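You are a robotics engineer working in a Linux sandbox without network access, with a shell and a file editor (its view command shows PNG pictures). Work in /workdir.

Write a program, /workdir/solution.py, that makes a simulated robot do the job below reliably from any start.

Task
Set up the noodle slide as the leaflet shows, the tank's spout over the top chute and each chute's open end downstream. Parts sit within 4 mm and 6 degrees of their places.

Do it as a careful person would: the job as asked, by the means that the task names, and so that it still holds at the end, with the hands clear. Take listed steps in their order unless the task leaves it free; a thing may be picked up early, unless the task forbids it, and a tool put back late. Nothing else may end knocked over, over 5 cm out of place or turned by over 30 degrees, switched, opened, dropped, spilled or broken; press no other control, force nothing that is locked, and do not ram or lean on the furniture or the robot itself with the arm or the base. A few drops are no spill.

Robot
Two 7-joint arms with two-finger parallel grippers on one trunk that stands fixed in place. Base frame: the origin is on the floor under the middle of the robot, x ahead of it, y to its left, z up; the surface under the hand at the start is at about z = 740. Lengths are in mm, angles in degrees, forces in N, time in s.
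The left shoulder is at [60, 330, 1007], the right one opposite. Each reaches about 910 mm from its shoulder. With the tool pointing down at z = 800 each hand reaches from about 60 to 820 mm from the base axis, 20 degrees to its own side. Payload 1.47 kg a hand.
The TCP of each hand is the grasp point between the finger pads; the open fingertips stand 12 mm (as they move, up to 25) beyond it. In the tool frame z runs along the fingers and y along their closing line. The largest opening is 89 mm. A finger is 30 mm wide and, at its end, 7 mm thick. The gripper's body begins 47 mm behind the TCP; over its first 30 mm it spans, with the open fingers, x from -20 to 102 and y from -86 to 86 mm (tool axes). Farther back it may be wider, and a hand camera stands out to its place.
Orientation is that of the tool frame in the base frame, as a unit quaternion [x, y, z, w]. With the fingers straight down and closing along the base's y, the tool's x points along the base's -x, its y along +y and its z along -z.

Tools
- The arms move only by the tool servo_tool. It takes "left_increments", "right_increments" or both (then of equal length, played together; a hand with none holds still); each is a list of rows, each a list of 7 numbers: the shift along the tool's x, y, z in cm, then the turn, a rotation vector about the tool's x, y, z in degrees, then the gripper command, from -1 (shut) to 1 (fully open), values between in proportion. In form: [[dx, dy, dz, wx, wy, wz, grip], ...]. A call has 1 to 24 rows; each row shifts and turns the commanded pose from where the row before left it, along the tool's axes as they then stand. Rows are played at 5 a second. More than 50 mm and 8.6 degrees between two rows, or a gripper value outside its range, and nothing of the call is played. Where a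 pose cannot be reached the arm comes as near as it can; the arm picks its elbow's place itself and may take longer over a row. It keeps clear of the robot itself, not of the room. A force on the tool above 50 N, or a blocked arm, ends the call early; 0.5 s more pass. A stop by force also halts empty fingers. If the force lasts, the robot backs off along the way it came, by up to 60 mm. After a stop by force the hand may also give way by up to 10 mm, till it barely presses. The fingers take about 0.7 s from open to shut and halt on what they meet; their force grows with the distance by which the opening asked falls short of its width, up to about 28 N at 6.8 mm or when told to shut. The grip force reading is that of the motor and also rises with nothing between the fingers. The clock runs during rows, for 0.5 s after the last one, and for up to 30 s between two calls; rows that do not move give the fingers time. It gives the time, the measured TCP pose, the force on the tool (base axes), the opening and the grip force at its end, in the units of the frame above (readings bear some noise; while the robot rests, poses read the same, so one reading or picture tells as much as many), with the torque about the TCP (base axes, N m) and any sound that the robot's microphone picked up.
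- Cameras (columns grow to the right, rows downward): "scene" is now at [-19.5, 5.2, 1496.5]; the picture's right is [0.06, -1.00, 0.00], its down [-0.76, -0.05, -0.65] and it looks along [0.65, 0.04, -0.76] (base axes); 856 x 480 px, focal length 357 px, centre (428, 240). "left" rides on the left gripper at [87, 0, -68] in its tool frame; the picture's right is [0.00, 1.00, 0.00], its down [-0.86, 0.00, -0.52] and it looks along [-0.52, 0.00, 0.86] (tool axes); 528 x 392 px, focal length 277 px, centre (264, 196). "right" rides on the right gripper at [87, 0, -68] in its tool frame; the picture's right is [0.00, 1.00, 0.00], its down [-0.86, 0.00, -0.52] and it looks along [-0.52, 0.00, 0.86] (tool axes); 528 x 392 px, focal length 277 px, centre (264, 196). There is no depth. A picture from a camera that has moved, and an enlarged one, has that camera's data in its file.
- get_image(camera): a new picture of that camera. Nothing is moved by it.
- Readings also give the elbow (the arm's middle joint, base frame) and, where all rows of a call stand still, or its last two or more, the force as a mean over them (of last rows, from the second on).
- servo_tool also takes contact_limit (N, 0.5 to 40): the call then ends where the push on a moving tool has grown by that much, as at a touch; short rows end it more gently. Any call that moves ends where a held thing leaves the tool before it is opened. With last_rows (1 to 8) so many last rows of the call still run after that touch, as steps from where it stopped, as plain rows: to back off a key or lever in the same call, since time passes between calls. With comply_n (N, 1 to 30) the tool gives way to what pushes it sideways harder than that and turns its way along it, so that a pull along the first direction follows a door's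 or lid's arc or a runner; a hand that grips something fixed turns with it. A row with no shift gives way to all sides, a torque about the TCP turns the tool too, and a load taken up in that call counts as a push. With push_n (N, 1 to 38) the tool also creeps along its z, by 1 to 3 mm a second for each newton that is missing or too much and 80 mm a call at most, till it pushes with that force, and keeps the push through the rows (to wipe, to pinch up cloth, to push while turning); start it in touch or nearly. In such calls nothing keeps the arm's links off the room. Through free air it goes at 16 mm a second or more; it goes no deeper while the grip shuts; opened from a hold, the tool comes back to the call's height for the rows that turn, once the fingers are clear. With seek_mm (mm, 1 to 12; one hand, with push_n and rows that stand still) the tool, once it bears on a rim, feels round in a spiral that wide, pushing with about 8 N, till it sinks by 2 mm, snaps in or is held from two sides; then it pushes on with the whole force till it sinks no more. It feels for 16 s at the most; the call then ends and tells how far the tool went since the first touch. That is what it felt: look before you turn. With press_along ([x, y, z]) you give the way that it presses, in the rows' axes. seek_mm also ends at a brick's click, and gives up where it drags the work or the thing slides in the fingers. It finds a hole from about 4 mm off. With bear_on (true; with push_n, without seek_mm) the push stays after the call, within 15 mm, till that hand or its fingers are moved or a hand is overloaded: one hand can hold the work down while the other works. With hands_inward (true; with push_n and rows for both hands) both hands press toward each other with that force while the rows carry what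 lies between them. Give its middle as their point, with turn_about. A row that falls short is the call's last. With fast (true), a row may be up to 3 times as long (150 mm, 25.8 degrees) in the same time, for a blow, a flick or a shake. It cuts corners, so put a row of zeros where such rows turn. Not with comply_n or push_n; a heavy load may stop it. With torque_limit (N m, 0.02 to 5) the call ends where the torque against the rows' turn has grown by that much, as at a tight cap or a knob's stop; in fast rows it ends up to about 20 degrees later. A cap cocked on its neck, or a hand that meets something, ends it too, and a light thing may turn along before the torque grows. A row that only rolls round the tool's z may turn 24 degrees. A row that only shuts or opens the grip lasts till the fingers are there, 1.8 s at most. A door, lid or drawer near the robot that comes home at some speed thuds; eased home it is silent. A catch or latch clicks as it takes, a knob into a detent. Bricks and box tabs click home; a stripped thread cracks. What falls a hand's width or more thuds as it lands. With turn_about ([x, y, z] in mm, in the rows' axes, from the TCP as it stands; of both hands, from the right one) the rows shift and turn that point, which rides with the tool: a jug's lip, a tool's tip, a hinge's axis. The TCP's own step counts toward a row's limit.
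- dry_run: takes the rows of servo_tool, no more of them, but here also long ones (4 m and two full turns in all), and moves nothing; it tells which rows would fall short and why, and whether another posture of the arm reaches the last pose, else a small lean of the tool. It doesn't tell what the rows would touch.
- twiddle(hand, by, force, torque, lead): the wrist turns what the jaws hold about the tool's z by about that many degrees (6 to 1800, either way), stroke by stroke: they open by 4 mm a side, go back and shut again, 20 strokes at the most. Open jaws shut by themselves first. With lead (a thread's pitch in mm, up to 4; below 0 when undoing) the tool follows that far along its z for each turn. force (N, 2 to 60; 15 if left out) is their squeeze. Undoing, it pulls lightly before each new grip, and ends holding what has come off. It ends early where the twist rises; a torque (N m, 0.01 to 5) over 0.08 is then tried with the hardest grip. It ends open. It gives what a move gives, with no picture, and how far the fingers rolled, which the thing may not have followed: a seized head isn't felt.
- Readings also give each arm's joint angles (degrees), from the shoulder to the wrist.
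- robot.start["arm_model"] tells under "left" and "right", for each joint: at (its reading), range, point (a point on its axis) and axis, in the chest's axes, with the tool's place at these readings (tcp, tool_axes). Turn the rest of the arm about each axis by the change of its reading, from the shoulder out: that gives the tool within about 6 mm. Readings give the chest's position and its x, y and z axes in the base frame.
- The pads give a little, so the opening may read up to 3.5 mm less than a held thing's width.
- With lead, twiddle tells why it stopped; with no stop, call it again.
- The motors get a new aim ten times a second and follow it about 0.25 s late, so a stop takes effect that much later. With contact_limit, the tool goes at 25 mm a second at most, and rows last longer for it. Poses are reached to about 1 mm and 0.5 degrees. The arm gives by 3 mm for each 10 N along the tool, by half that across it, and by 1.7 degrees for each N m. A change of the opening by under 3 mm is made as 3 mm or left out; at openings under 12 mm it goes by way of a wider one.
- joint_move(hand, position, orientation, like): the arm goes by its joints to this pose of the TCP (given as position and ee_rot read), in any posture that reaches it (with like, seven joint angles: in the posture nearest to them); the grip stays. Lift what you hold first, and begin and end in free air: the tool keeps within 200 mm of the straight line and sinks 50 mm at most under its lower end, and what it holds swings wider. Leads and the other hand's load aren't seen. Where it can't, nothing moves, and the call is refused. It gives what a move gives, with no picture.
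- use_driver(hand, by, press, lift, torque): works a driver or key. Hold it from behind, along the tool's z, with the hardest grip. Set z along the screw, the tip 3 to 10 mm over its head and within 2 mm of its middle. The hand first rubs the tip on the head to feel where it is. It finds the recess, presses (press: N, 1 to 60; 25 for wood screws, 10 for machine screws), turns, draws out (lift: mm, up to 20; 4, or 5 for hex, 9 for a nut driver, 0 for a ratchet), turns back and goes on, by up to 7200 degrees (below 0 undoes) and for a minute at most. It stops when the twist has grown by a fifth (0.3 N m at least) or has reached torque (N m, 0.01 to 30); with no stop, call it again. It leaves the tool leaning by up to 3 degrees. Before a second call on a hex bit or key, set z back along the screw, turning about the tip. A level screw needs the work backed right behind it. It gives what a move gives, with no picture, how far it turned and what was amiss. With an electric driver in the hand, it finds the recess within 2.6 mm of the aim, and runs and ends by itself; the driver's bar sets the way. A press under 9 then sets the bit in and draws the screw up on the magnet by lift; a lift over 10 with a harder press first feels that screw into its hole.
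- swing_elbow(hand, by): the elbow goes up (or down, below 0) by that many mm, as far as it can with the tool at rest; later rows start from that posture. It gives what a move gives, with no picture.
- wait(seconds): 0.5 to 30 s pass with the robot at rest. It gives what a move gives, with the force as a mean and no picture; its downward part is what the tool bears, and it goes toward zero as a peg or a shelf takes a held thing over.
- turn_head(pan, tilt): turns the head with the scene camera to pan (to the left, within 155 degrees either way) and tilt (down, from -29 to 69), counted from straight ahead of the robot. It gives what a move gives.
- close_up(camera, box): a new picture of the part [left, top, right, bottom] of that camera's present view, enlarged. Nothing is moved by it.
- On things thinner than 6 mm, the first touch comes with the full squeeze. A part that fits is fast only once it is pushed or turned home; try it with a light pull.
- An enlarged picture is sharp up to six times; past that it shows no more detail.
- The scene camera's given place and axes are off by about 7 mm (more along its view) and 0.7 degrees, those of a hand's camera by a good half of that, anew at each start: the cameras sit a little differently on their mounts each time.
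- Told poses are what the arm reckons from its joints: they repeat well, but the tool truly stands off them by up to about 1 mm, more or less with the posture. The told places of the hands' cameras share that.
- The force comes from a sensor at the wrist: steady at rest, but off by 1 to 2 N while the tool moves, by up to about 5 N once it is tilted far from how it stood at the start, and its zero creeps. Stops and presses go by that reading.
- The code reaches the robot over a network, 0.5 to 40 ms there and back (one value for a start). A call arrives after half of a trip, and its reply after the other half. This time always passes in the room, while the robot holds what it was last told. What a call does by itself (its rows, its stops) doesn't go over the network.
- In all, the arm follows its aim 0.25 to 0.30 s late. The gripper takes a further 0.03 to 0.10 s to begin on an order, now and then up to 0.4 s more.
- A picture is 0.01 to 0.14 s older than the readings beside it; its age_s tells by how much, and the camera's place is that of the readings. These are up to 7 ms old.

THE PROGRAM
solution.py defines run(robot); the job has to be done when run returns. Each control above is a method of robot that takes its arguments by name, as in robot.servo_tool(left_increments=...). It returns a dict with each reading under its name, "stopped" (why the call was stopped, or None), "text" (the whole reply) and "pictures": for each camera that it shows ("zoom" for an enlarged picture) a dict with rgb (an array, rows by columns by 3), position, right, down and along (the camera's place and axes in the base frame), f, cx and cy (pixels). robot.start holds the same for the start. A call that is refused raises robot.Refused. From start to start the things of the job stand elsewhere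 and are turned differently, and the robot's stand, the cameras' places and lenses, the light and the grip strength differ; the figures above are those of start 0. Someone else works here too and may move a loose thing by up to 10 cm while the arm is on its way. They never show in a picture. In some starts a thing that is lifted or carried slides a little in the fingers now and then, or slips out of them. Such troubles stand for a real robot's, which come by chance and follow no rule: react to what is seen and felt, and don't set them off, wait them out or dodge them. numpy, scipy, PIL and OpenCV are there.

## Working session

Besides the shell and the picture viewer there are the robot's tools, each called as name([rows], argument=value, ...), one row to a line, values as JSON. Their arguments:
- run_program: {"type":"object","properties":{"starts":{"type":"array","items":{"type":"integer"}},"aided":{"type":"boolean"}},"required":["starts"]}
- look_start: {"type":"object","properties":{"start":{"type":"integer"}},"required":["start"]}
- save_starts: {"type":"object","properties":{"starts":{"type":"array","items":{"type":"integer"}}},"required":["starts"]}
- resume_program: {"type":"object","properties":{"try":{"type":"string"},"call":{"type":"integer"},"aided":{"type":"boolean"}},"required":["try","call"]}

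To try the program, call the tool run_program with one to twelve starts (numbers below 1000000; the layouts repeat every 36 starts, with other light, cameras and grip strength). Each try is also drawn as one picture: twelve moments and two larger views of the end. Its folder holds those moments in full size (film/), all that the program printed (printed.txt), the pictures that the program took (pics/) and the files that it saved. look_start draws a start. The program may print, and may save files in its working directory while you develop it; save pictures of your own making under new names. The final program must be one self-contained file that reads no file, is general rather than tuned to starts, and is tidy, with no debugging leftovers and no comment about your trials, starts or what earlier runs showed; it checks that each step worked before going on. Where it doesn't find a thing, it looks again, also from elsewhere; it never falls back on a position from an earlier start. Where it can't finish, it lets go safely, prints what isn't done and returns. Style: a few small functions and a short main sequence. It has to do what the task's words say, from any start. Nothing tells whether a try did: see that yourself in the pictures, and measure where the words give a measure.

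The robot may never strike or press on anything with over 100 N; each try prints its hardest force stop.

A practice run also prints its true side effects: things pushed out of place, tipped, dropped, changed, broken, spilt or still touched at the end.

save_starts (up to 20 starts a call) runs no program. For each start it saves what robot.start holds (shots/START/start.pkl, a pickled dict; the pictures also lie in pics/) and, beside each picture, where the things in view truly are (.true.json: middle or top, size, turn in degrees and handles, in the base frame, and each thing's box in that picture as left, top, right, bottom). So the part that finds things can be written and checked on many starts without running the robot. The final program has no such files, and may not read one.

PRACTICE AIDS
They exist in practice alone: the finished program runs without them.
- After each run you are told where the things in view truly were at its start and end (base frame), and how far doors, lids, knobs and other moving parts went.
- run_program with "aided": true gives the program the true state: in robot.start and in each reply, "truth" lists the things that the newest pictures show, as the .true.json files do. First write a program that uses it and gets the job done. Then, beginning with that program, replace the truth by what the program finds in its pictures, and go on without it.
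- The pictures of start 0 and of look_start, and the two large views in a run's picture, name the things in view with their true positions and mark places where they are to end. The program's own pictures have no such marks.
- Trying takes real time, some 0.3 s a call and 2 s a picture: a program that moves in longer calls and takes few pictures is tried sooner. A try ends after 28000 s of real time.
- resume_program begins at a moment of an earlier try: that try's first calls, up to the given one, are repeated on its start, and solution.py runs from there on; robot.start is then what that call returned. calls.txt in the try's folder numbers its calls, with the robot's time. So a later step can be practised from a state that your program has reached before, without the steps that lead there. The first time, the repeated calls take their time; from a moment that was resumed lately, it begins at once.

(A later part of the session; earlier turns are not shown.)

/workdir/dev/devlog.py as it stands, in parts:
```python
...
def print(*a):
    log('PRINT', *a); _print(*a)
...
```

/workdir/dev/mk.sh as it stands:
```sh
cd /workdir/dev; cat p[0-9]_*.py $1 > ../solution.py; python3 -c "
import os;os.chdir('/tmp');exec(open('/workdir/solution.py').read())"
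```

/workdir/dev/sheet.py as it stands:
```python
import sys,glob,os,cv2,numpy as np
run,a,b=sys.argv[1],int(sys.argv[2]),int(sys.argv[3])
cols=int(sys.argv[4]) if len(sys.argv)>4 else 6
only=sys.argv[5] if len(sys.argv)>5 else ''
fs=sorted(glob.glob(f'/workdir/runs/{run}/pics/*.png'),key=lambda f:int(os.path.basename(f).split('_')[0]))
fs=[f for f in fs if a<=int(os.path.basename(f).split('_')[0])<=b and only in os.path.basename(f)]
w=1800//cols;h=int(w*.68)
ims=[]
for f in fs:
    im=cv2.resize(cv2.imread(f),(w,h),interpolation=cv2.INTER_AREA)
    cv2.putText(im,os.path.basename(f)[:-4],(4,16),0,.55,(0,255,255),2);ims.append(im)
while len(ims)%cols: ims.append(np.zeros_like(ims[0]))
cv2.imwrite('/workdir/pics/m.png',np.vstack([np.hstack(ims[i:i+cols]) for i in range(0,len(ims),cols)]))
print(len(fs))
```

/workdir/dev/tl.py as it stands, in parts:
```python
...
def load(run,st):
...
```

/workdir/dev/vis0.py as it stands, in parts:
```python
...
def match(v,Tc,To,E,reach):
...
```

View /workdir/pics/m.png

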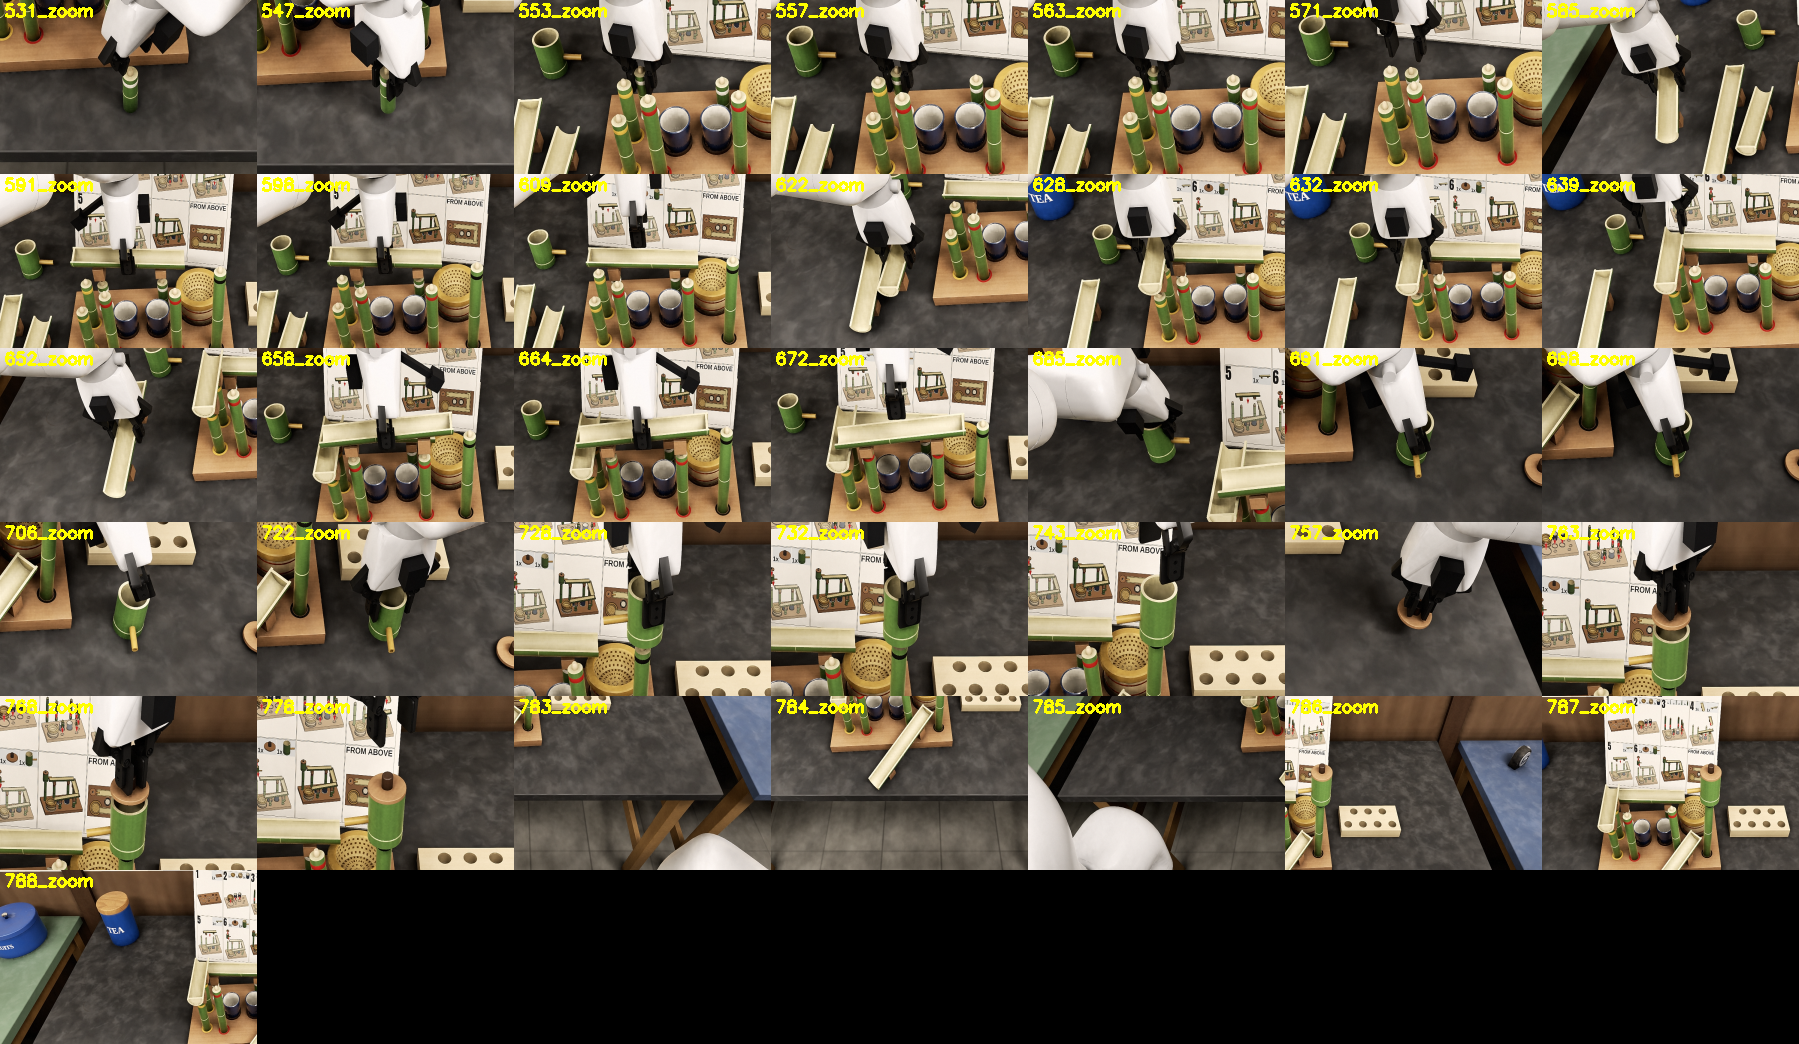

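```bash
cd /workdir && python3 dev/sheet.py 032_start31 657 691 3; sed -n 652,692p runs/032_start31/calls.txt | tr '\n' ';'; cat runs/032_start31/pics/663_left.json | head -c 600
```

```text
12
652 814.2 s servo_tool;653 816.2 s servo_tool;654 817.1 s servo_tool;655 818.7 s servo_tool;656 819.7 s wait;657 819.7 s get_image;658 819.7 s close_up;659 823.1 s servo_tool;660 828.5 s servo_tool;661 831.6 s servo_tool;662 832.6 s servo_tool;663 837.0 s servo_tool;664 839.0 s servo_tool;665 840.0 s wait;666 840.0 s get_image;667 843.4 s servo_tool;668 844.4 s wait;669 844.4 s get_image;670 845.9 s servo_tool;671 847.2 s servo_tool;672 848.2 s wait;673 848.2 s get_image;674 848.2 s close_up;675 850.4 s servo_tool;676 853.4 s servo_tool;677 854.3 s servo_tool;678 855.3 s wait;679 855.3 s get_image;680 855.3 s close_up;681 856.5 s servo_tool;682 857.5 s wait;683 857.5 s get_image;684 857.5 s close_up;685 858.7 s servo_tool;686 859.6 s servo_tool;687 860.6 s servo_tool;688 861.5 s servo_tool;689 864.1 s servo_tool;690 865.6 s servo_tool;691 867.2 s servo_tool;692 868.2 s wait;{"position": [586.8, 15.7, 1043.1], "right": [-0.9988, -0.0473, 0.0155], "down": [-0.0325, 0.8548, 0.5179], "along": [-0.0378, 0.5168, -0.8553], "f": 276.6, "cx": 264.0, "cy": 196.0, "age_s": 0.015}
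```

View /workdir/pics/m.png

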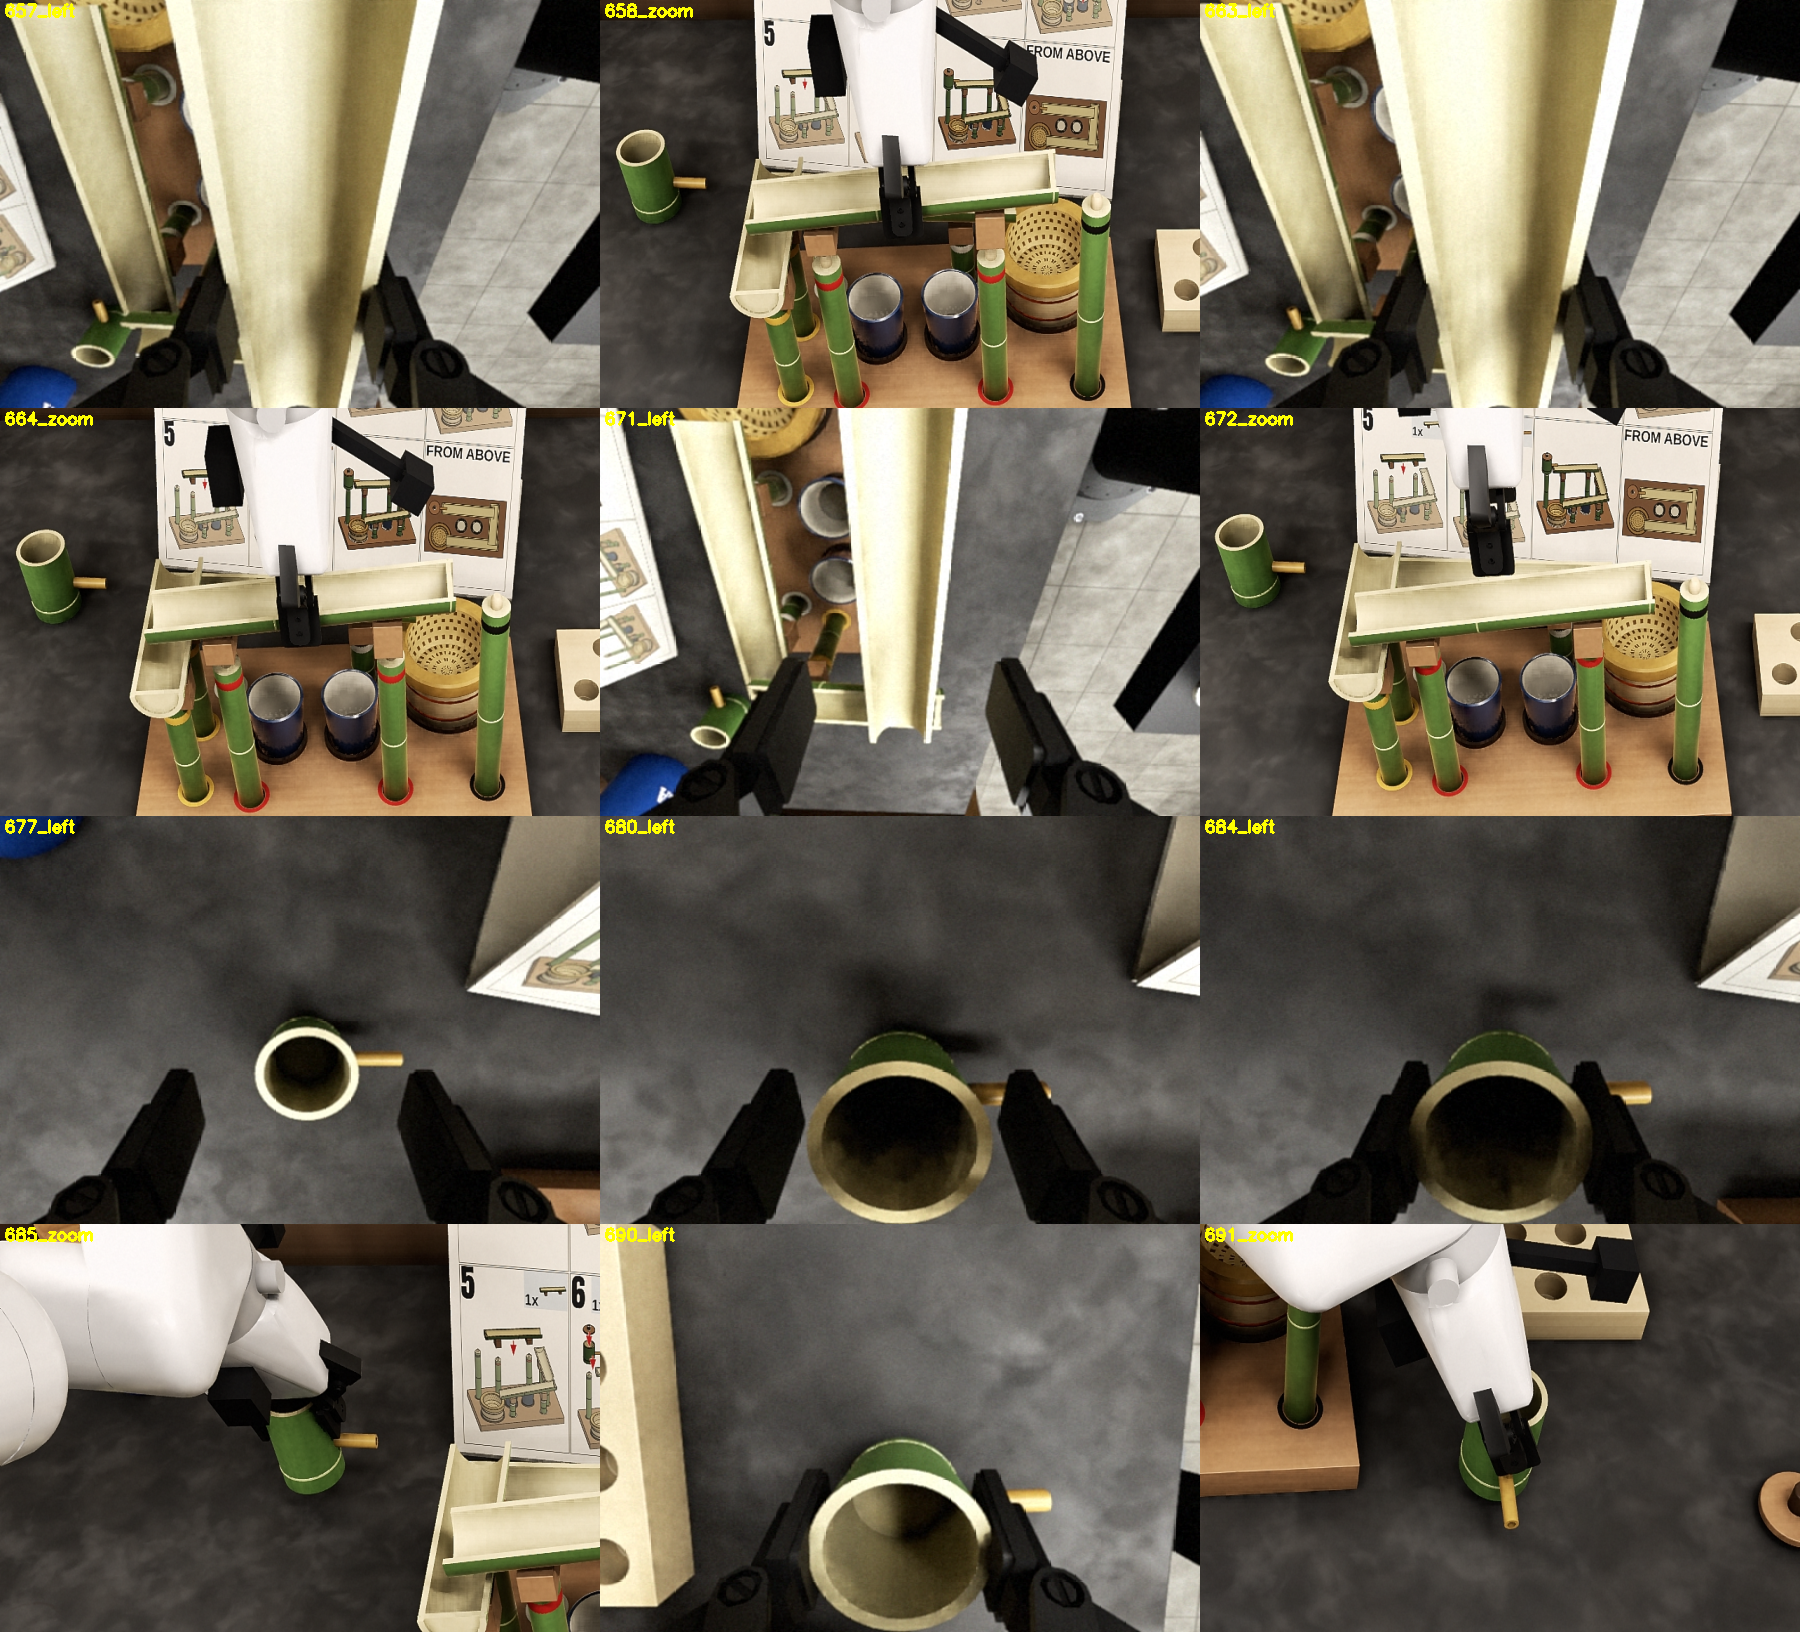

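```bash
cd /workdir && ls runs/032_start31/film; cat runs/032_start31/pics/684_left.json; echo; cat runs/032_start31/pics/690_left.json; echo; cat runs/032_start31/pics/697_left.json; echo; grep -n "close_up" runs/032_start31/calls.txt | sed -n 60,80p | tr '\n' ';'
```

```text
00_0s.png
01_38s.png
02_109s.png
03_172s.png
04_239s.png
05_333s.png
06_457s.png
07_632s.png
08_820s.png
09_1013s.png
10_1214s.png
11_1412s.png
{"position": [883.4, 430.4, 929.4], "right": [0.0366, -0.9993, -0.001], "down": [-0.9936, -0.0364, 0.107], "along": [-0.1071, -0.0029, -0.9942], "f": 276.6, "cx": 264.0, "cy": 196.0, "age_s": 0.032}
{"position": [548.9, -250.3, 911.4], "right": [-0.9999, 0.0115, -0.0047], "down": [0.011, 0.9933, 0.1151], "along": [0.006, 0.1151, -0.9933], "f": 276.6, "cx": 264.0, "cy": 196.0, "age_s": 0.038}
{"position": [549.3, -247.1, 904.1], "right": [-0.9999, 0.0114, 0.0038], "down": [0.0117, 0.9943, 0.1059], "along": [-0.0025, 0.1059, -0.9943], "f": 276.6, "cx": 264.0, "cy": 196.0, "age_s": 0.045}
504:504 643.6 s close_up;510:510 650.4 s close_up;514:514 652.8 s close_up;520:520 658.0 s close_up;527:527 666.5 s close_up;541:541 683.6 s close_up;547:547 691.7 s close_up;554:554 697.1 s close_up;564:564 708.9 s close_up;577:577 725.7 s close_up;583:583 732.2 s close_up;587:587 734.8 s close_up;593:593 741.7 s close_up;606:606 755.2 s close_up;612:612 762.5 s close_up;618:618 766.9 s close_up;625:625 777.8 s close_up;638:638 799.7 s close_up;644:644 808.2 s close_up;651:651 813.1 s close_up;658:658 819.7 s close_up;
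```

View /workdir/runs/032_start31/film/08_820s.png

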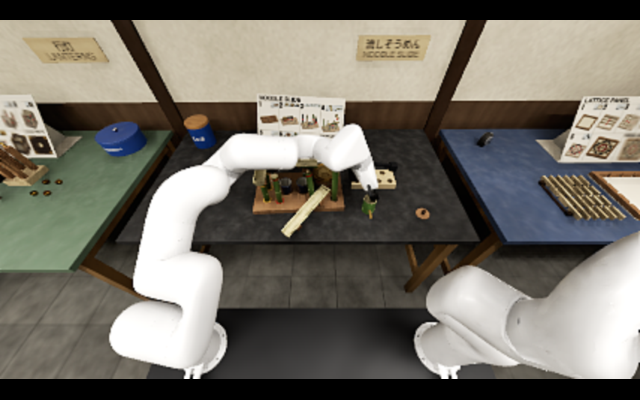

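```bash
cd /workdir && sed -n 625,660p runs/032_start31/calls.txt | tr '\n' ';'; cat dev/t33.py | head -40; ls dev/*.py | tr '\n' ' '
```

```text
625 777.8 s close_up;626 784.2 s servo_tool;627 788.1 s servo_tool;628 789.6 s servo_tool;629 790.6 s wait;630 790.6 s get_image;631 794.0 s servo_tool;632 795.0 s wait;633 795.0 s get_image;634 796.6 s servo_tool;635 798.7 s servo_tool;636 799.7 s wait;637 799.7 s get_image;638 799.7 s close_up;639 801.3 s servo_tool;640 805.8 s servo_tool;641 807.1 s servo_tool;642 808.2 s wait;643 808.2 s get_image;644 808.2 s close_up;645 809.3 s servo_tool;646 810.2 s servo_tool;647 811.2 s servo_tool;648 812.1 s servo_tool;649 813.1 s wait;650 813.1 s get_image;651 813.1 s close_up;652 814.2 s servo_tool;653 816.2 s servo_tool;654 817.1 s servo_tool;655 818.7 s servo_tool;656 819.7 s wait;657 819.7 s get_image;658 819.7 s close_up;659 823.1 s servo_tool;660 828.5 s servo_tool;"planner through the whole job on the known layouts, or on mixtures of them"
from t9 import *
import os
def layouts():
    out={}
    for r in sorted(os.listdir('/workdir/runs')):
        p=f'/workdir/runs/{r}/states.pkl'
        if r>='011' and os.path.exists(p):
            S=pickle.load(open(p,'rb'))
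            if S and len(S[0][1])>=19:out[int(r.split('start')[1])%36]=S[0][1]
    return out
S0=pickle.load(open('/workdir/shots/0/start.pkl','rb'))
def play(things):
    B=Bench(FakeRobot(S0));B.things=things;B.ground=[t.pose[:2,3] for t in things];s='';worst=0
    for i in range(26):
        step=next_step(B)
        if not step:break
        try:m=choose(B,step)
        except Trouble as e:s+=' FAIL '+str(e);worst=999;break
        o=opening_at(m.arm,m.take,m.thing,B.others(m.thing));h=inv(m.thing.pose)@m.take
        s+=' '+('R:' if not m.sink else '')+''.join(w[0]+w[-1] for w in m.thing.kind.name.split())
        if m.cost>45 or o<GRIPS[m.thing.kind].opening:s+='(%d p%d%s)'%(m.cost,m.arm.polar(m.take)[4],' o%d'%o if o<GRIPS[m.thing.kind].opening else '')
        if m.thing.kind in CHUTES and abs(h[0,3])>25:s+='[x%d]'%h[0,3]
        m.thing.pose=m.goal;worst=max(worst,m.cost)
    else:s+=' LOOP'
    return s,worst
def gap(a,b):
    flat=lambda t:cv2.convexHull(np.float32(apply(t.pose,t.kind.skin)[:,:2]))
    A,B=flat(a),flat(b)
    d=lambda P,Q:min(-cv2.pointPolygonTest(Q,p.tolist(),True) for i in range(len(P)) for p in np.linspace(P[i-1,0],P[i,0],8))
    return min(d(A,B),d(B,A))
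if __name__=='__main__':
    L=layouts()
    for n in sorted(L)[int(sys.argv[1])::2]:
        T=[Thing(KINDS[k],p) for k,p in L[n]];t0=time.time()
        loose=[t for t in T if not (t.kind in POSTS.values() and t.pose[2,3]>743)]
        g=sorted((gap(a,b),a.kind.name,b.kind.name) for i,a in enumerate(loose) for b in loose[:i] if norm(a.middle-b.middle)<400)[:2]
        b=T[0].pose[:2,3].round()
        print(n,b,play(T)[0],'| %.0fs'%(time.time()-t0),['%.0f %s/%s'%x for x in g],flush=True)
dev/base0.py dev/clean_v17.py dev/clean_v21.py dev/clean_v31.py dev/devlog.py dev/drophook.py dev/drops.py dev/e.py dev/ed.py dev/ex1.py dev/ex2.py dev/ex3.py dev/ex4.py dev/ex5.py dev/fv.py dev/g1.py dev/g2.py dev/g3.py dev/g4.py dev/g5.py dev/g6.py dev/handshot.py dev/kin0.py dev/l1.py dev/l2.py dev/mont.py dev/moved.py dev/ov.py dev/p1_shapes.py dev/p2_vision.py dev/p3_arm.py dev/p4_plan.py dev/p5_bench.py dev/p6_job.py dev/pecks.py dev/q1.py dev/resumehook.py dev/rh.py dev/s1.py dev/s2.py dev/s3.py dev/s4.py dev/s5.py dev/s6.py dev/sheet.py dev/slides.py dev/st.py dev/t1.py dev/t10.py dev/t11.py dev/t12.py dev/t13.py dev/t14.py dev/t15.py dev/t16.py dev/t17.py dev/t18.py dev/t19.py dev/t2.py dev/t20.py dev/t21.py dev/t22.py dev/t23.py dev/t24.py dev/t25.py dev/t26.py dev/t27.py dev/t28.py dev/t29.py dev/t3.py dev/t30.py dev/t31.py dev/t32.py dev/t33.py dev/t34.py dev/t35.py dev/t4.py dev/t40.py dev/t41.py dev/t42.py dev/t43.py dev/t44.py dev/t45.py dev/t46.py dev/t46old.py dev/t47.py dev/t47b.py dev/t48.py dev/t49.py dev/t5.py dev/t50.py dev/t51.py dev/t6.py dev/t7.py dev/t8.py dev/t9.py dev/tl.py dev/vis0.py 
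```

```bash
cd /workdir/dev && sh mk.sh devlog.py && python3 sheet.py 032_start32 380 640 6
```

```text
69
```

run_program(starts=[31,32], aided=true)

```text
start 31: the program ran to its end; ended at 1518 s after 1020 calls; force stops 0; side effects: none; picture: runs/033_start31/film.png
truly, at the start (base frame, mm): noodle slide board middle [646.0, 95.0, 754.0], turned 93.0 degrees; short bamboo post middle [748.0, -381.0, 784.0], turned -118.0 degrees; short bamboo post middle [792.0, -192.0, 784.0], turned -11.0 degrees; medium bamboo post middle [694.0, -265.0, 812.0], turned -90.0 degrees; medium bamboo post middle [694.0, -315.0, 812.0], turned -90.0 degrees; long bamboo post middle [746.0, -190.0, 834.0], turned -90.0 degrees; long bamboo post middle [746.0, -240.0, 834.0], turned -90.0 degrees; longest bamboo post middle [746.0, -290.0, 855.0], turned -90.0 degrees; long bamboo chute middle [638.0, 556.0, 766.0], turned -162.0 degrees; short bamboo chute middle [583.0, 353.0, 765.0], turned 0.0 degrees; long bamboo chute middle [584.0, 422.0, 766.0], turned -176.0 degrees; catch pail middle [598.0, -169.0, 762.0], turned -93.0 degrees; woven strainer middle [588.0, -312.0, 760.0], turned -86.0 degrees; dipping cup middle [460.0, 74.0, 765.0], turned -164.0 degrees; dipping cup middle [469.0, -37.0, 765.0], turned 99.0 degrees; bamboo water tank middle [837.0, 411.0, 775.0], turned -87.0 degrees
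truly, at the end (base frame, mm): noodle slide board middle [646.0, 95.0, 754.0], turned 93.0 degrees; short bamboo post middle [710.0, 68.0, 790.0], turned -131.0 degrees; short bamboo post middle [703.0, 207.0, 790.0], turned 110.0 degrees; medium bamboo post middle [657.0, 231.0, 812.0], turned 44.0 degrees; medium bamboo post middle [592.0, 233.0, 813.0], turned -121.0 degrees; long bamboo post middle [573.0, 169.0, 834.0], turned -56.0 degrees; long bamboo post middle [584.0, 30.0, 834.0], turned -118.0 degrees; longest bamboo post middle [592.0, -59.0, 855.0], turned -57.0 degrees; long bamboo chute middle [706.0, 137.0, 850.0], turned -88.0 degrees; short bamboo chute middle [568.0, 211.0, 843.0], turned -24.0 degrees; long bamboo chute middle [573.0, 97.0, 939.0], turned 97.0 degrees; catch pail middle [699.0, -20.0, 786.0], turned -76.0 degrees; woven strainer middle [700.0, -20.0, 803.0], turned -52.0 degrees; dipping cup middle [645.0, 77.0, 789.0], turned 164.0 degrees; dipping cup middle [641.0, 150.0, 789.0], turned 43.0 degrees; bamboo water tank middle [590.0, -42.0, 989.0], turned 93.0 degrees
the strainer slipped out
stopped in row 8 (left hand): the force on the tool changed by as much as was asked; the commanded pose now lies on the row's line, as far along as the tool got
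the cup is not where it was
stopped in row 4 (left hand): the held thing left the tool; the commanded pose is now the measured one
stopped in row 4 (left hand): the held thing left the tool; the commanded pose is now the measured one
no medium post is to be found
no medium post is to be found
Not in place: medium post, medium post, short chute, long chute

start 32: the program ran to its end; ended at 1048 s after 747 calls; force stops 0; side effects: none; picture: runs/033_start32/film.png
truly, at the start (base frame, mm): noodle slide board middle [526.0, -70.0, 754.0], turned -87.0 degrees; short bamboo post middle [675.0, 26.0, 784.0], turned -83.0 degrees; short bamboo post middle [683.0, -20.0, 784.0], turned -78.0 degrees; medium bamboo post middle [606.0, -437.0, 812.0], turned -96.0 degrees; medium bamboo post middle [601.0, -486.0, 812.0], turned -96.0 degrees; long bamboo post middle [666.0, -368.0, 834.0], turned -96.0 degrees; long bamboo post middle [660.0, -417.0, 834.0], turned -96.0 degrees; longest bamboo post middle [655.0, -467.0, 855.0], turned -96.0 degrees; long bamboo chute middle [759.0, 340.0, 766.0], turned -68.0 degrees; short bamboo chute middle [435.0, 387.0, 765.0], turned 124.0 degrees; long bamboo chute middle [535.0, 239.0, 766.0], turned 169.0 degrees; catch pail middle [492.0, -353.0, 762.0], turned 1.0 degrees; woven strainer middle [495.0, -484.0, 760.0], turned -87.0 degrees; dipping cup middle [357.0, -202.0, 765.0], turned -88.0 degrees; dipping cup middle [377.0, -368.0, 765.0], turned -171.0 degrees; bamboo water tank middle [560.0, 413.0, 775.0], turned -120.0 degrees
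truly, at the end (base frame, mm): noodle slide board middle [526.0, -70.0, 754.0], turned -87.0 degrees; short bamboo post middle [462.0, -43.0, 790.0], turned -114.0 degrees; short bamboo post middle [468.0, -183.0, 790.0], turned -130.0 degrees; medium bamboo post middle [515.0, -205.0, 812.0], turned 41.0 degrees; medium bamboo post middle [585.0, -203.0, 812.0], turned 5.0 degrees; long bamboo post middle [585.0, -8.0, 834.0], turned -118.0 degrees; long bamboo post middle [591.0, -147.0, 834.0], turned -48.0 degrees; longest bamboo post middle [582.0, 82.0, 855.0], turned -48.0 degrees; long bamboo chute middle [466.0, -113.0, 850.0], turned 92.0 degrees; short bamboo chute middle [550.0, -205.0, 894.0], turned -178.0 degrees; long bamboo chute middle [588.0, -78.0, 938.0], turned -87.0 degrees; catch pail middle [473.0, 46.0, 786.0], turned 49.0 degrees; woven strainer middle [472.0, 47.0, 803.0], turned -55.0 degrees; dipping cup middle [528.0, -52.0, 789.0], turned -131.0 degrees; dipping cup middle [530.0, -125.0, 789.0], turned -104.0 degrees; bamboo water tank middle [583.0, 64.0, 989.0], turned -88.0 degrees
the medium post is not where it was
the medium post is not where it was
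stopped in row 4 (left hand): the held thing left the tool; the commanded pose is now the measured one
The noodle slide is set up.
```

```bash
cd /workdir; grep -n "MOVE\|PRINT" runs/033_start31/log.txt | cut -c1-170
```

```text
45:MOVE pail right cost 6 sink 5 [  20.  529. -218.   40.   -0.    0.] [698.5 -20.5 764. ] cpu 53
103:MOVE strainer right cost 5 sink 26 [   7.  516. -220.    8.   12.    0.] [698.6 -19.7 783. ] cpu 55
122:PRINT the strainer slipped out
136:MOVE strainer right cost 7 sink 26 [   6.  498. -220.   39.   -0.    0.] [698.6 -19.7 783. ] cpu 57
188:MOVE cup left cost 0 sink 5 [ -33.  473. -217.    3.   -0.    0.] [643.6  76.9 764. ] cpu 60
201:PRINT stopped in row 8 (left hand): the force on the tool changed by as much as was asked; the commanded pose now lies on the row's line, as far along as the tool got
217:MOVE cup left cost 2 sink 5 [ -33.  473. -217.  -27.   -0.    0.] [643.6  76.9 764. ] cpu 62
224:PRINT the cup is not where it was
238:MOVE cup left cost 1 sink 5 [ -24.  452. -217.   24.   -0.    0.] [643.6  76.9 764. ] cpu 64
290:MOVE cup left cost 5 sink 5 [ -42.  549. -217.   42.   -0.    0.] [639.9 150.8 764. ] cpu 66
349:MOVE longest post right cost 19 sink 18 [  3. 685. -61.  -3.  12.   0.] [590.3 -57.9 746. ] cpu 70
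404:MOVE medium post right cost 34 sink 18 [   1.  633. -148.   74.   25.    0.] [585.  227.1 746. ] cpu 72
451:MOVE long post right cost 33 sink 18 [   7.  690. -103.   53.   12.    0.] [585.8  31.9 746. ] cpu 75
506:MOVE long post right cost 29 sink 18 [  12.  696. -104.    3.   25.    0.] [578.8 171.8 746. ] cpu 78
558:MOVE short post right cost 66 sink 18 [  -4.  687. -198.    4.   25.    0.] [708.1  68.1 746. ] cpu 83
605:MOVE medium post right cost 34 sink 0 [   6.  637. -147.  -21.   -0.    0.] [470.   0. 740.] cpu 89
657:MOVE medium post left cost 9 sink 18 [ -39.  527. -152.  -51.   -0.    0.] [654.9 230.7 746. ] cpu 90
712:MOVE short post right cost 45 sink 0 [  11.  742. -197.    4.   12.    0.] [470.   0. 740.] cpu 94
764:MOVE short post left cost 3 sink 18 [ -39.  525. -197.  -51.   -0.    0.] [701.1 207.9 746. ] cpu 95
817:MOVE long chute left cost 17 sink 10.0 [  21.  619. -220.   -3.   -0.    0.] [704.9 138.  824. ] cpu 97
870:MOVE short chute left cost 39 sink 10.0 [   2.  521. -220.   -3.   -0.    0.] [620. 229. 868.] cpu 104
890:PRINT stopped in row 4 (left hand): the held thing left the tool; the commanded pose is now the measured one
905:MOVE short chute left cost 33 sink 10.0 [  -0.  575. -221.   12.   25.    0.] [620. 229. 868.] cpu 119
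925:PRINT stopped in row 4 (left hand): the held thing left the tool; the commanded pose is now the measured one
941:MOVE short chute left cost 6 sink 10.0 [   3.  714. -220.  -11.   12.    0.] [620. 229. 868.] cpu 136
996:MOVE long chute left cost 33 sink 10.0 [  10.  531. -220.   -6.   -0.    0.] [581.9 102.3 912. ] cpu 141
1054:MOVE tank left cost 67 sink 0 [   8.  802. -207.    5.   25.    0.] [ 510. -200.  740.] cpu 152
1105:MOVE tank right cost 9 sink 10.0 [  16.  469. -206.   29.    0.   -0.] [590.8 -58.7 954. ] cpu 154
1154:MOVE lid right cost 46 sink 7 [ -11.  471. -227.   -4.   -0.    0.] [ 591.3  -58.2 1017. ] cpu 155
1204:MOVE long chute left cost 20 sink 10.0 [ -17.  673. -137.  -70.   12.    1.] [704.9 138.  824. ] cpu 158
1259:MOVE long chute left cost 23 sink 10.0 [ -17.  674. -137.  -70.   12.   -1.] [704.9 138.  824. ] cpu 176
1367:PRINT no medium post is to be found
1416:PRINT no medium post is to be found
1467:PRINT Not in place: medium post, medium post, short chute, long chute
```

```bash
cd /workdir && sed -n 1054,1082p runs/033_start31/log.txt | cut -c1-330; python3 - <<'E'
import pickle,numpy as np
L=pickle.load(open('/workdir/runs/033_start31/log.pkl','rb'))
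import re
txt=open('/workdir/runs/033_start31/log.txt').read().split('\n')[1054:1082]
cs=[int(m.group(1)) for l in txt for m in [re.match(r'\s+c(\d+) t=',l)] if m]
for c in cs:
    r=L[c][2]; print(c,r['left_position'],r['left_elbow'],r['left_ee_rot'])
E
```

```text
MOVE tank left cost 67 sink 0 [   8.  802. -207.    5.   25.    0.] [ 510. -200.  740.] cpu 152
  c713 t=929.6 servo n=1 l [581.7, 102.0, 1028.3] q [ -2  22  32  82 -11  80 -57] F [-0.4, 0.0, -0.1] w 72.4    
  c714 t=933.2 servo n=14 l [833.0, 433.5, 1028.1] q [-9 52  5 38 -7 65  7] F [-0.3, -0.1, -0.5] w 72.4    
  c715 t=934.7 servo n=4 l [854.7, 438.2, 870.0] q [-9 61  4 49 -8 45  9] F [-0.5, -0.4, -1.1] w 72.4    
  c716 t=935.7 wait n=0 r [229.7, -679.8, 1150.4] q [-63 -15  -1 102   0  93   0] F [0.4, 0.6, -0.3] w 41.6    
  c717 get_image {'camera': 'left'}
    FIT111 follow_thing tank sup 0.80 n92 [1. 1.] d [ 0.82 -1.19 -0.44  0.    0.   -1.93] at [857.4 436.6 739.5] tilt 0.0 sh [0. 0. 0.]
  c718 t=939.1 servo n=8 l [855.3, 436.2, 798.9] q [-9 66  4 51 -8 38  7] F [-0.3, -0.3, -0.6] w 72.4 {'contact_limit': 6}   
  c719 t=940.1 wait n=0 r [229.7, -679.8, 1150.4] q [-63 -15  -1 102   0  93   0] F [0.4, 0.7, -0.2] w 41.6    
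  c720 get_image {'camera': 'left'}
    FIT112 follow_thing tank sup 0.83 n88 [0.4 0.9] d [ 0.11  0.3  -0.14  0.    0.    0.33] at [857.5 436.9 739.4] tilt 0.0 sh [0. 0. 0.]
  c721 t=941.9 servo n=1 l [855.3, 436.2, 799.3] q [-10  66   4  51  -8  38   7] F [-0.5, -0.2, -0.6] w 50.4    
      T [('bamboo water tank', (866.0, 422.0, 775.0), -64.0, 0)]
  c722 t=943.4 servo n=4 l [855.4, 436.6, 832.1] q [-10  63   4  51  -8  41   6] F [-0.3, -0.3, -1.2] w 50.4    
      T [('bamboo water tank', (866.0, 422.0, 808.0), -64.0, 0)]
  c723 t=944.4 wait n=0 r [229.7, -679.8, 1150.4] q [-63 -15  -1 102   0  93   0] F [0.3, 0.6, -0.1] w 41.6    
      T [('bamboo water tank', (866.0, 422.0, 807.0), -64.0, 0)]
  c724 get_image {'camera': 'left'}
  c725 close_up {'camera': 'scene', 'box': [237, 135, 380, 215]}
    FIT113 measure_load tank sup 0.84 n141 [0.3 1.  1. ] d [ 0.44 -1.41  0.05  0.2   0.39  0.59] at [858.2 439.3 772.4] tilt 0.7 sh [-0.3  1.1  0.2]
  c726 t=946.1 servo n=4 l [849.0, 435.6, 971.1] q [-9 57  5 39 -6 59  5] F [-0.4, -0.4, -1.4] w 50.4    
      T [('bamboo water tank', (859.0, 421.0, 947.0), -64.0, 0)]
  c727 t=950.9 servo n=21 l [514.3, -198.4, 972.6] q [ 16  44  44  70  -9  61 -54] F [0.4, 0.3, -0.3] w 50.0    
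      T [('bamboo water tank', (498.0, -199.0, 944.0), -180.0, 1)]
  c728 t=952.4 servo n=5 l [509.8, -198.9, 812.4] q [ 17  54  39  81 -13  42 -57] F [-0.1, -0.1, 0.0] w 50.0    
      T [('bamboo water tank', (493.0, -200.0, 784.0), -180.0, 1)]
  c729 t=953.4 wait n=0 r [229.7, -679.8, 1150.4] q [-63 -15  -1 102   0  93   0] F [0.3, 0.4, -0.3] w 41.6    
      T [('bamboo water tank', (492.0, -200.0, 784.0), -180.0, 1)]
  c730 get_image {'camera': 'left'}
713 [581.7, 102.0, 1028.3] [211.1, 306.8, 1262.0] [0.723, -0.691, -0.005, 0.009]
714 [833.0, 433.5, 1028.1] [322.2, 367.2, 1144.1] [0.971, 0.105, 0.215, -0.022]
715 [854.7, 438.2, 870.0] [338.2, 371.1, 1104.9] [0.97, 0.109, 0.215, -0.023]
716 [854.9, 438.1, 870.7] [338.0, 370.9, 1105.9] [0.97, 0.109, 0.215, -0.023]
718 [855.3, 436.2, 798.9] [345.9, 373.7, 1078.0] [0.972, 0.087, 0.215, -0.022]
719 [855.3, 436.2, 799.2] [345.9, 373.7, 1078.0] [0.972, 0.087, 0.215, -0.022]
721 [855.3, 436.2, 799.3] [345.9, 373.7, 1078.0] [0.972, 0.087, 0.215, -0.022]
722 [855.4, 436.6, 832.1] [342.1, 373.1, 1092.0] [0.972, 0.087, 0.216, -0.022]
723 [855.3, 436.6, 831.7] [342.1, 373.1, 1092.0] [0.972, 0.087, 0.215, -0.022]
726 [849.0, 435.6, 971.1] [331.9, 369.1, 1123.1] [0.972, 0.086, 0.215, -0.022]
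727 [514.3, -198.4, 972.6] [271.9, 231.0, 1191.1] [-0.595, 0.775, -0.133, -0.167]
728 [509.8, -198.9, 812.4] [300.2, 223.0, 1145.9] [-0.596, 0.775, -0.126, -0.17]
729 [509.2, -199.0, 812.0] [300.2, 223.0, 1145.9] [-0.596, 0.774, -0.126, -0.169]
```

```bash
cd /workdir && sed -n 1186,1260p runs/033_start31/log.txt | grep -v "get_image\|wait n=0" | cut -c1-260; grep -n "FIT.* confirm long chute" runs/033_start31/log.txt | cut -c1-220; python3 dev/sheet.py 032_start31 780 1005 8
```

```text
  c803 t=1036.6 servo n=1 r [590.7, -58.6, 1056.4] q [  1  28  39  70 -18  86   4] F [0.4, 1.0, -0.1] w 39.6    
      T [('bamboo water tank', (590.0, -41.0, 989.0), 93.0, 0)]
  c804 t=1038.2 servo n=5 r [590.5, -59.3, 1122.8] q [  7  33  37  51 -20 100   3] F [0.5, 1.0, -0.1] w 39.6    
  c807 close_up {'camera': 'scene', 'box': [379, 130, 522, 210]}
    FIT128 confirm lid sup 0.89 n84 [1.  0.8] d [ 0.07  0.53 -0.39 -0.34  0.19 -0.01] at [ 591.3  -57.7 1016.6] tilt 0.4 sh [ 0.2 -0.1 -0.1]
  c808 t=1040.2 servo n=1 r [588.3, -59.6, 1150.5] q [ 13  38  36  37 -23 109   2] F [-0.1, 0.8, 0.2] w 39.6    
  c809 t=1045.6 servo n=24 r [256.2, -675.9, 1151.7] q [-59 -14  -1 101   0  93   0] F [0.4, 0.7, -0.2] w 39.6    
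  c810 t=1046.3 servo n=1 r [231.1, -680.0, 1151.2] q [-60 -15  -3 102  -1  93   1] F [0.2, 0.7, -0.1] w 39.6    
  c811 close_up {'camera': 'scene', 'box': [433, 213, 690, 358]}
  c812 close_up {'camera': 'scene', 'box': [279, 213, 536, 358]}
  c813 close_up {'camera': 'scene', 'box': [125, 213, 382, 358]}
  c814 close_up {'camera': 'scene', 'box': [414, 109, 671, 253]}
  c815 close_up {'camera': 'scene', 'box': [282, 109, 539, 253]}
  c816 close_up {'camera': 'scene', 'box': [150, 109, 407, 254]}
    FIT129 check long chute sup 0.60 n70 [1.] d [-0.33 -4.08 -0.06  0.    0.    0.49] at [704.9 133.9 823.5] tilt 0.7 sh [0. 0. 0.]
    FIT130 check strainer sup 0.96 n56 [0.9] d [-1.52 -1.63 -0.06  0.    0.   -0.  ] at [697.8 -21.1 782. ] tilt 1.7 sh [0. 0. 0.]
MOVE long chute left cost 20 sink 10.0 [ -17.  673. -137.  -70.   12.    1.] [704.9 138.  824. ] cpu 158
  c817 t=1049.7 servo n=1 l [230.7, 680.1, 1151.1] q [-56 -15  -6 102  -2  93   2] F [-0.2, -0.4, -0.3] w 64.4    
  c818 t=1055.1 servo n=24 l [657.1, 185.4, 1150.7] q [ -2  36  26  39  -6 101 -63] F [0.0, -0.3, -0.1] w 64.4    
  c819 t=1055.8 servo n=1 l [646.0, 152.4, 1150.5] q [  1  37  27  39  -6 102 -65] F [-0.1, -0.1, -0.4] w 64.4    
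  c820 t=1057.7 servo n=6 l [704.6, 134.3, 941.1] q [ -5  43  30  66 -10  70 -67] F [0.0, -0.4, -0.2] w 64.4    
    FIT131 follow_thing long chute sup 0.99 n69 [1.] d [ 0.79  2.78  0.31 -0.   -0.   -0.57] at [705.7 136.7 823.8] tilt 0.7 sh [0. 0. 0.]
  c823 t=1062.2 servo n=8 l [705.9, 137.4, 869.3] q [ -5  46  28  73 -10  61 -67] F [0.1, -0.4, 0.1] w 64.4 {'contact_limit': 6}   
    FIT132 follow_thing long chute sup 1.00 n36 [0.9] d [ 0.2   0.2  -0.16  0.    0.    0.  ] at [705.9 136.9 823.6] tilt 0.7 sh [0. 0. 0.]
  c826 t=1064.7 servo n=1 l [705.5, 137.3, 869.5] q [ -5  46  29  73 -10  61 -67] F [0.1, -0.3, -0.1] w 43.6    
      T [('short bamboo post', (709.0, 68.0, 790.0), -131.0, 0)]
  c827 t=1066.2 servo n=4 l [705.4, 137.2, 901.7] q [ -5  44  29  70 -10  65 -67] F [-0.2, -0.4, -1.0] w 43.6    
      T [('long bamboo chute', (706.0, 137.0, 883.0), -87.0, 0), ('medium bamboo post', (589.0, 227.0, 813.0), -117.0, 2), ('short bamboo chute', (622.0, 228.0, 903.0), 3.0, 11), ('short bamboo post', (710.0, 68.0, 790.0), -131.0, 0)]
      T [('long bamboo chute', (706.0, 137.0, 882.0), -87.0, 0), ('medium bamboo post', (588.0, 227.0, 813.0), -117.0, 2), ('short bamboo chute', (622.0, 228.0, 902.0), 3.0, 11)]
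  c830 close_up {'camera': 'scene', 'box': [292, 134, 476, 237]}
      T [('medium bamboo post', (589.0, 227.0, 813.0), -117.0, 2)]
    FIT133 measure_load long chute sup 0.85 n117 [0.9] d [-1.74  0.22 -0.59 -0.61  0.12  0.18] at [705.4 138.5 855.2] tilt 0.1 sh [-0.2  0.7 -0.6]
  c831 t=1069.0 servo n=3 l [704.8, 137.1, 980.1] q [ -3  43  29  59  -9  77 -67] F [0.0, -0.4, -1.3] w 43.6    
      T [('long bamboo chute', (705.0, 137.0, 961.0), -87.0, 0), ('medium bamboo post', (580.0, 225.0, 813.0), -120.0, 6), ('short bamboo chute', (606.0, 223.0, 898.0), -1.0, 7)]
  c832 t=1070.3 servo n=3 l [706.2, 137.3, 893.2] q [ -5  45  28  70 -10  64 -68] F [-0.2, -0.5, -0.9] w 43.6    
      T [('bamboo water tank', (591.0, -41.0, 989.0), 93.0, 0), ('long bamboo chute', (573.0, 89.0, 939.0), 98.0, 3), ('long bamboo chute', (706.0, 138.0, 874.0), -87.0, 4), ('long bamboo post', (573.0, 165.0, 834.0), -56.0, 7), ('long bamboo post', (585.0, 26
      T [('bamboo water tank', (590.0, -42.0, 989.0), 93.0, 0), ('long bamboo chute', (573.0, 96.0, 939.0), 97.0, 3), ('long bamboo chute', (706.0, 138.0, 875.0), -87.0, 4), ('long bamboo post', (573.0, 169.0, 834.0), -56.0, 6), ('long bamboo post', (585.0, 30
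  c835 close_up {'camera': 'scene', 'box': [292, 136, 476, 239]}
    FIT134 measure_load long chute sup 0.79 n102 [0.9] d [-0.45 -0.32  0.08 -1.53  3.   -0.04] at [704.7 140.5 847.8] tilt 3.6 sh [-0.5  0.1 -0.2]
  c836 t=1076.7 servo n=2 l [705.4, 137.9, 885.3] q [ -8  44  30  76  -7  58 -70] F [-0.2, -0.3, -0.8] w 43.6    
      T [('long bamboo chute', (706.0, 137.0, 866.0), -87.0, 0)]
  c837 t=1077.6 servo n=2 l [705.3, 137.9, 886.3] q [ -8  44  30  76  -8  58 -70] F [0.0, -0.4, -0.9] w 43.6    
      T [('long bamboo chute', (706.0, 137.0, 867.0), -87.0, 0)]
  c838 t=1078.5 servo n=2 l [704.3, 136.7, 885.8] q [ -8  44  30  76  -8  58 -70] F [0.1, -0.4, -0.7] w 43.6    
      T [('long bamboo chute', (705.0, 136.0, 867.0), -87.0, 0)]
  c839 t=1079.5 servo n=2 l [705.7, 137.3, 885.8] q [ -8  44  30  76  -7  58 -70] F [-0.1, -0.4, -0.9] w 43.6    
      T [('long bamboo chute', (706.0, 137.0, 867.0), -87.0, 0)]
      T [('long bamboo chute', (707.0, 137.0, 867.0), -87.0, 0)]
  c842 close_up {'camera': 'scene', 'box': [293, 138, 476, 241]}
    FIT135 measure_load long chute sup 0.73 n90 [0.9] d [-0.42  0.04 -0.9  -0.23  0.11  0.17] at [705.9 138.  839.4] tilt 0.4 sh [-0.2  0.  -0.6]
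  c843 t=1089.1 servo n=2 l [704.8, 137.4, 885.7] q [ -8  44  30  76  -8  58 -70] F [0.0, -0.3, -0.6] w 43.6    
      T [('long bamboo chute', (705.0, 137.0, 867.0), -87.0, 0)]
  c844 t=1091.6 servo n=10 l [704.6, 137.1, 869.2] q [ -8  44  30  78  -8  56 -70] F [0.2, -0.1, 2.7] w 43.6 {'contact_limit': 5}   
      T [('long bamboo chute', (573.0, 97.0, 939.0), 97.0, 3), ('long bamboo chute', (706.0, 136.0, 850.0), -87.0, 0), ('short bamboo chute', (568.0, 211.0, 843.0), -25.0, 81)]
  c845 t=1092.8 servo n=1 l [704.5, 137.1, 866.7] q [ -8  45  30  77  -8  56 -70] F [0.0, -0.3, -0.1] w 64.4    
      T [('long bamboo chute', (706.0, 137.0, 850.0), -87.0, 0)]
  c846 t=1094.3 servo n=5 l [704.1, 136.7, 936.4] q [ -7  41  31  71  -6  65 -70] F [-0.1, -0.3, -0.5] w 64.4    
  c849 close_up {'camera': 'scene', 'box': [293, 142, 477, 245]}
    FIT136 confirm long chute sup 0.79 n97 [0.9] d [-0.58 -4.35 -0.33 -0.08  1.46  0.04] at [703.7 133.6 823.7] tilt 1.5 sh [-0.2  0.2 -0.3]
MOVE long chute left cost 23 sink 10.0 [ -17.  674. -137.  -70.   12.   -1.] [704.9 138.  824. ] cpu 176
  c850 t=1100.4 servo n=1 l [704.1, 136.5, 936.5] q [ -7  41  31  71  -6  65 -70] F [0.0, -0.3, -0.2] w 64.4    
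869:    FIT90 confirm long chute sup 0.89 n180 [1.] d [-0.04 -0.07 -0.46  0.14 -0.67  0.41] at [705.2 138.  823.5] tilt 0.7 sh [-0.4  0.8 -0.3]
1053:    FIT110 confirm long chute sup 0.84 n180 [1.] d [-0.43 -0.5  -0.68  0.1  -0.22  0.09] at [581.6 101.9 911.3] tilt 0.2 sh [-0.3 -0.3 -0.9]
1258:    FIT136 confirm long chute sup 0.79 n97 [0.9] d [-0.58 -4.35 -0.33 -0.08  1.46  0.04] at [703.7 133.6 823.7] tilt 1.5 sh [-0.2  0.2 -0.3]
1312:    FIT142 confirm long chute sup 0.79 n101 [0.9] d [ 0.05 -1.23  0.03  0.01  1.39 -0.23] at [704.4 136.8 824. ] tilt 1.4 sh [-0.3  0.4 -0.2]
58
```

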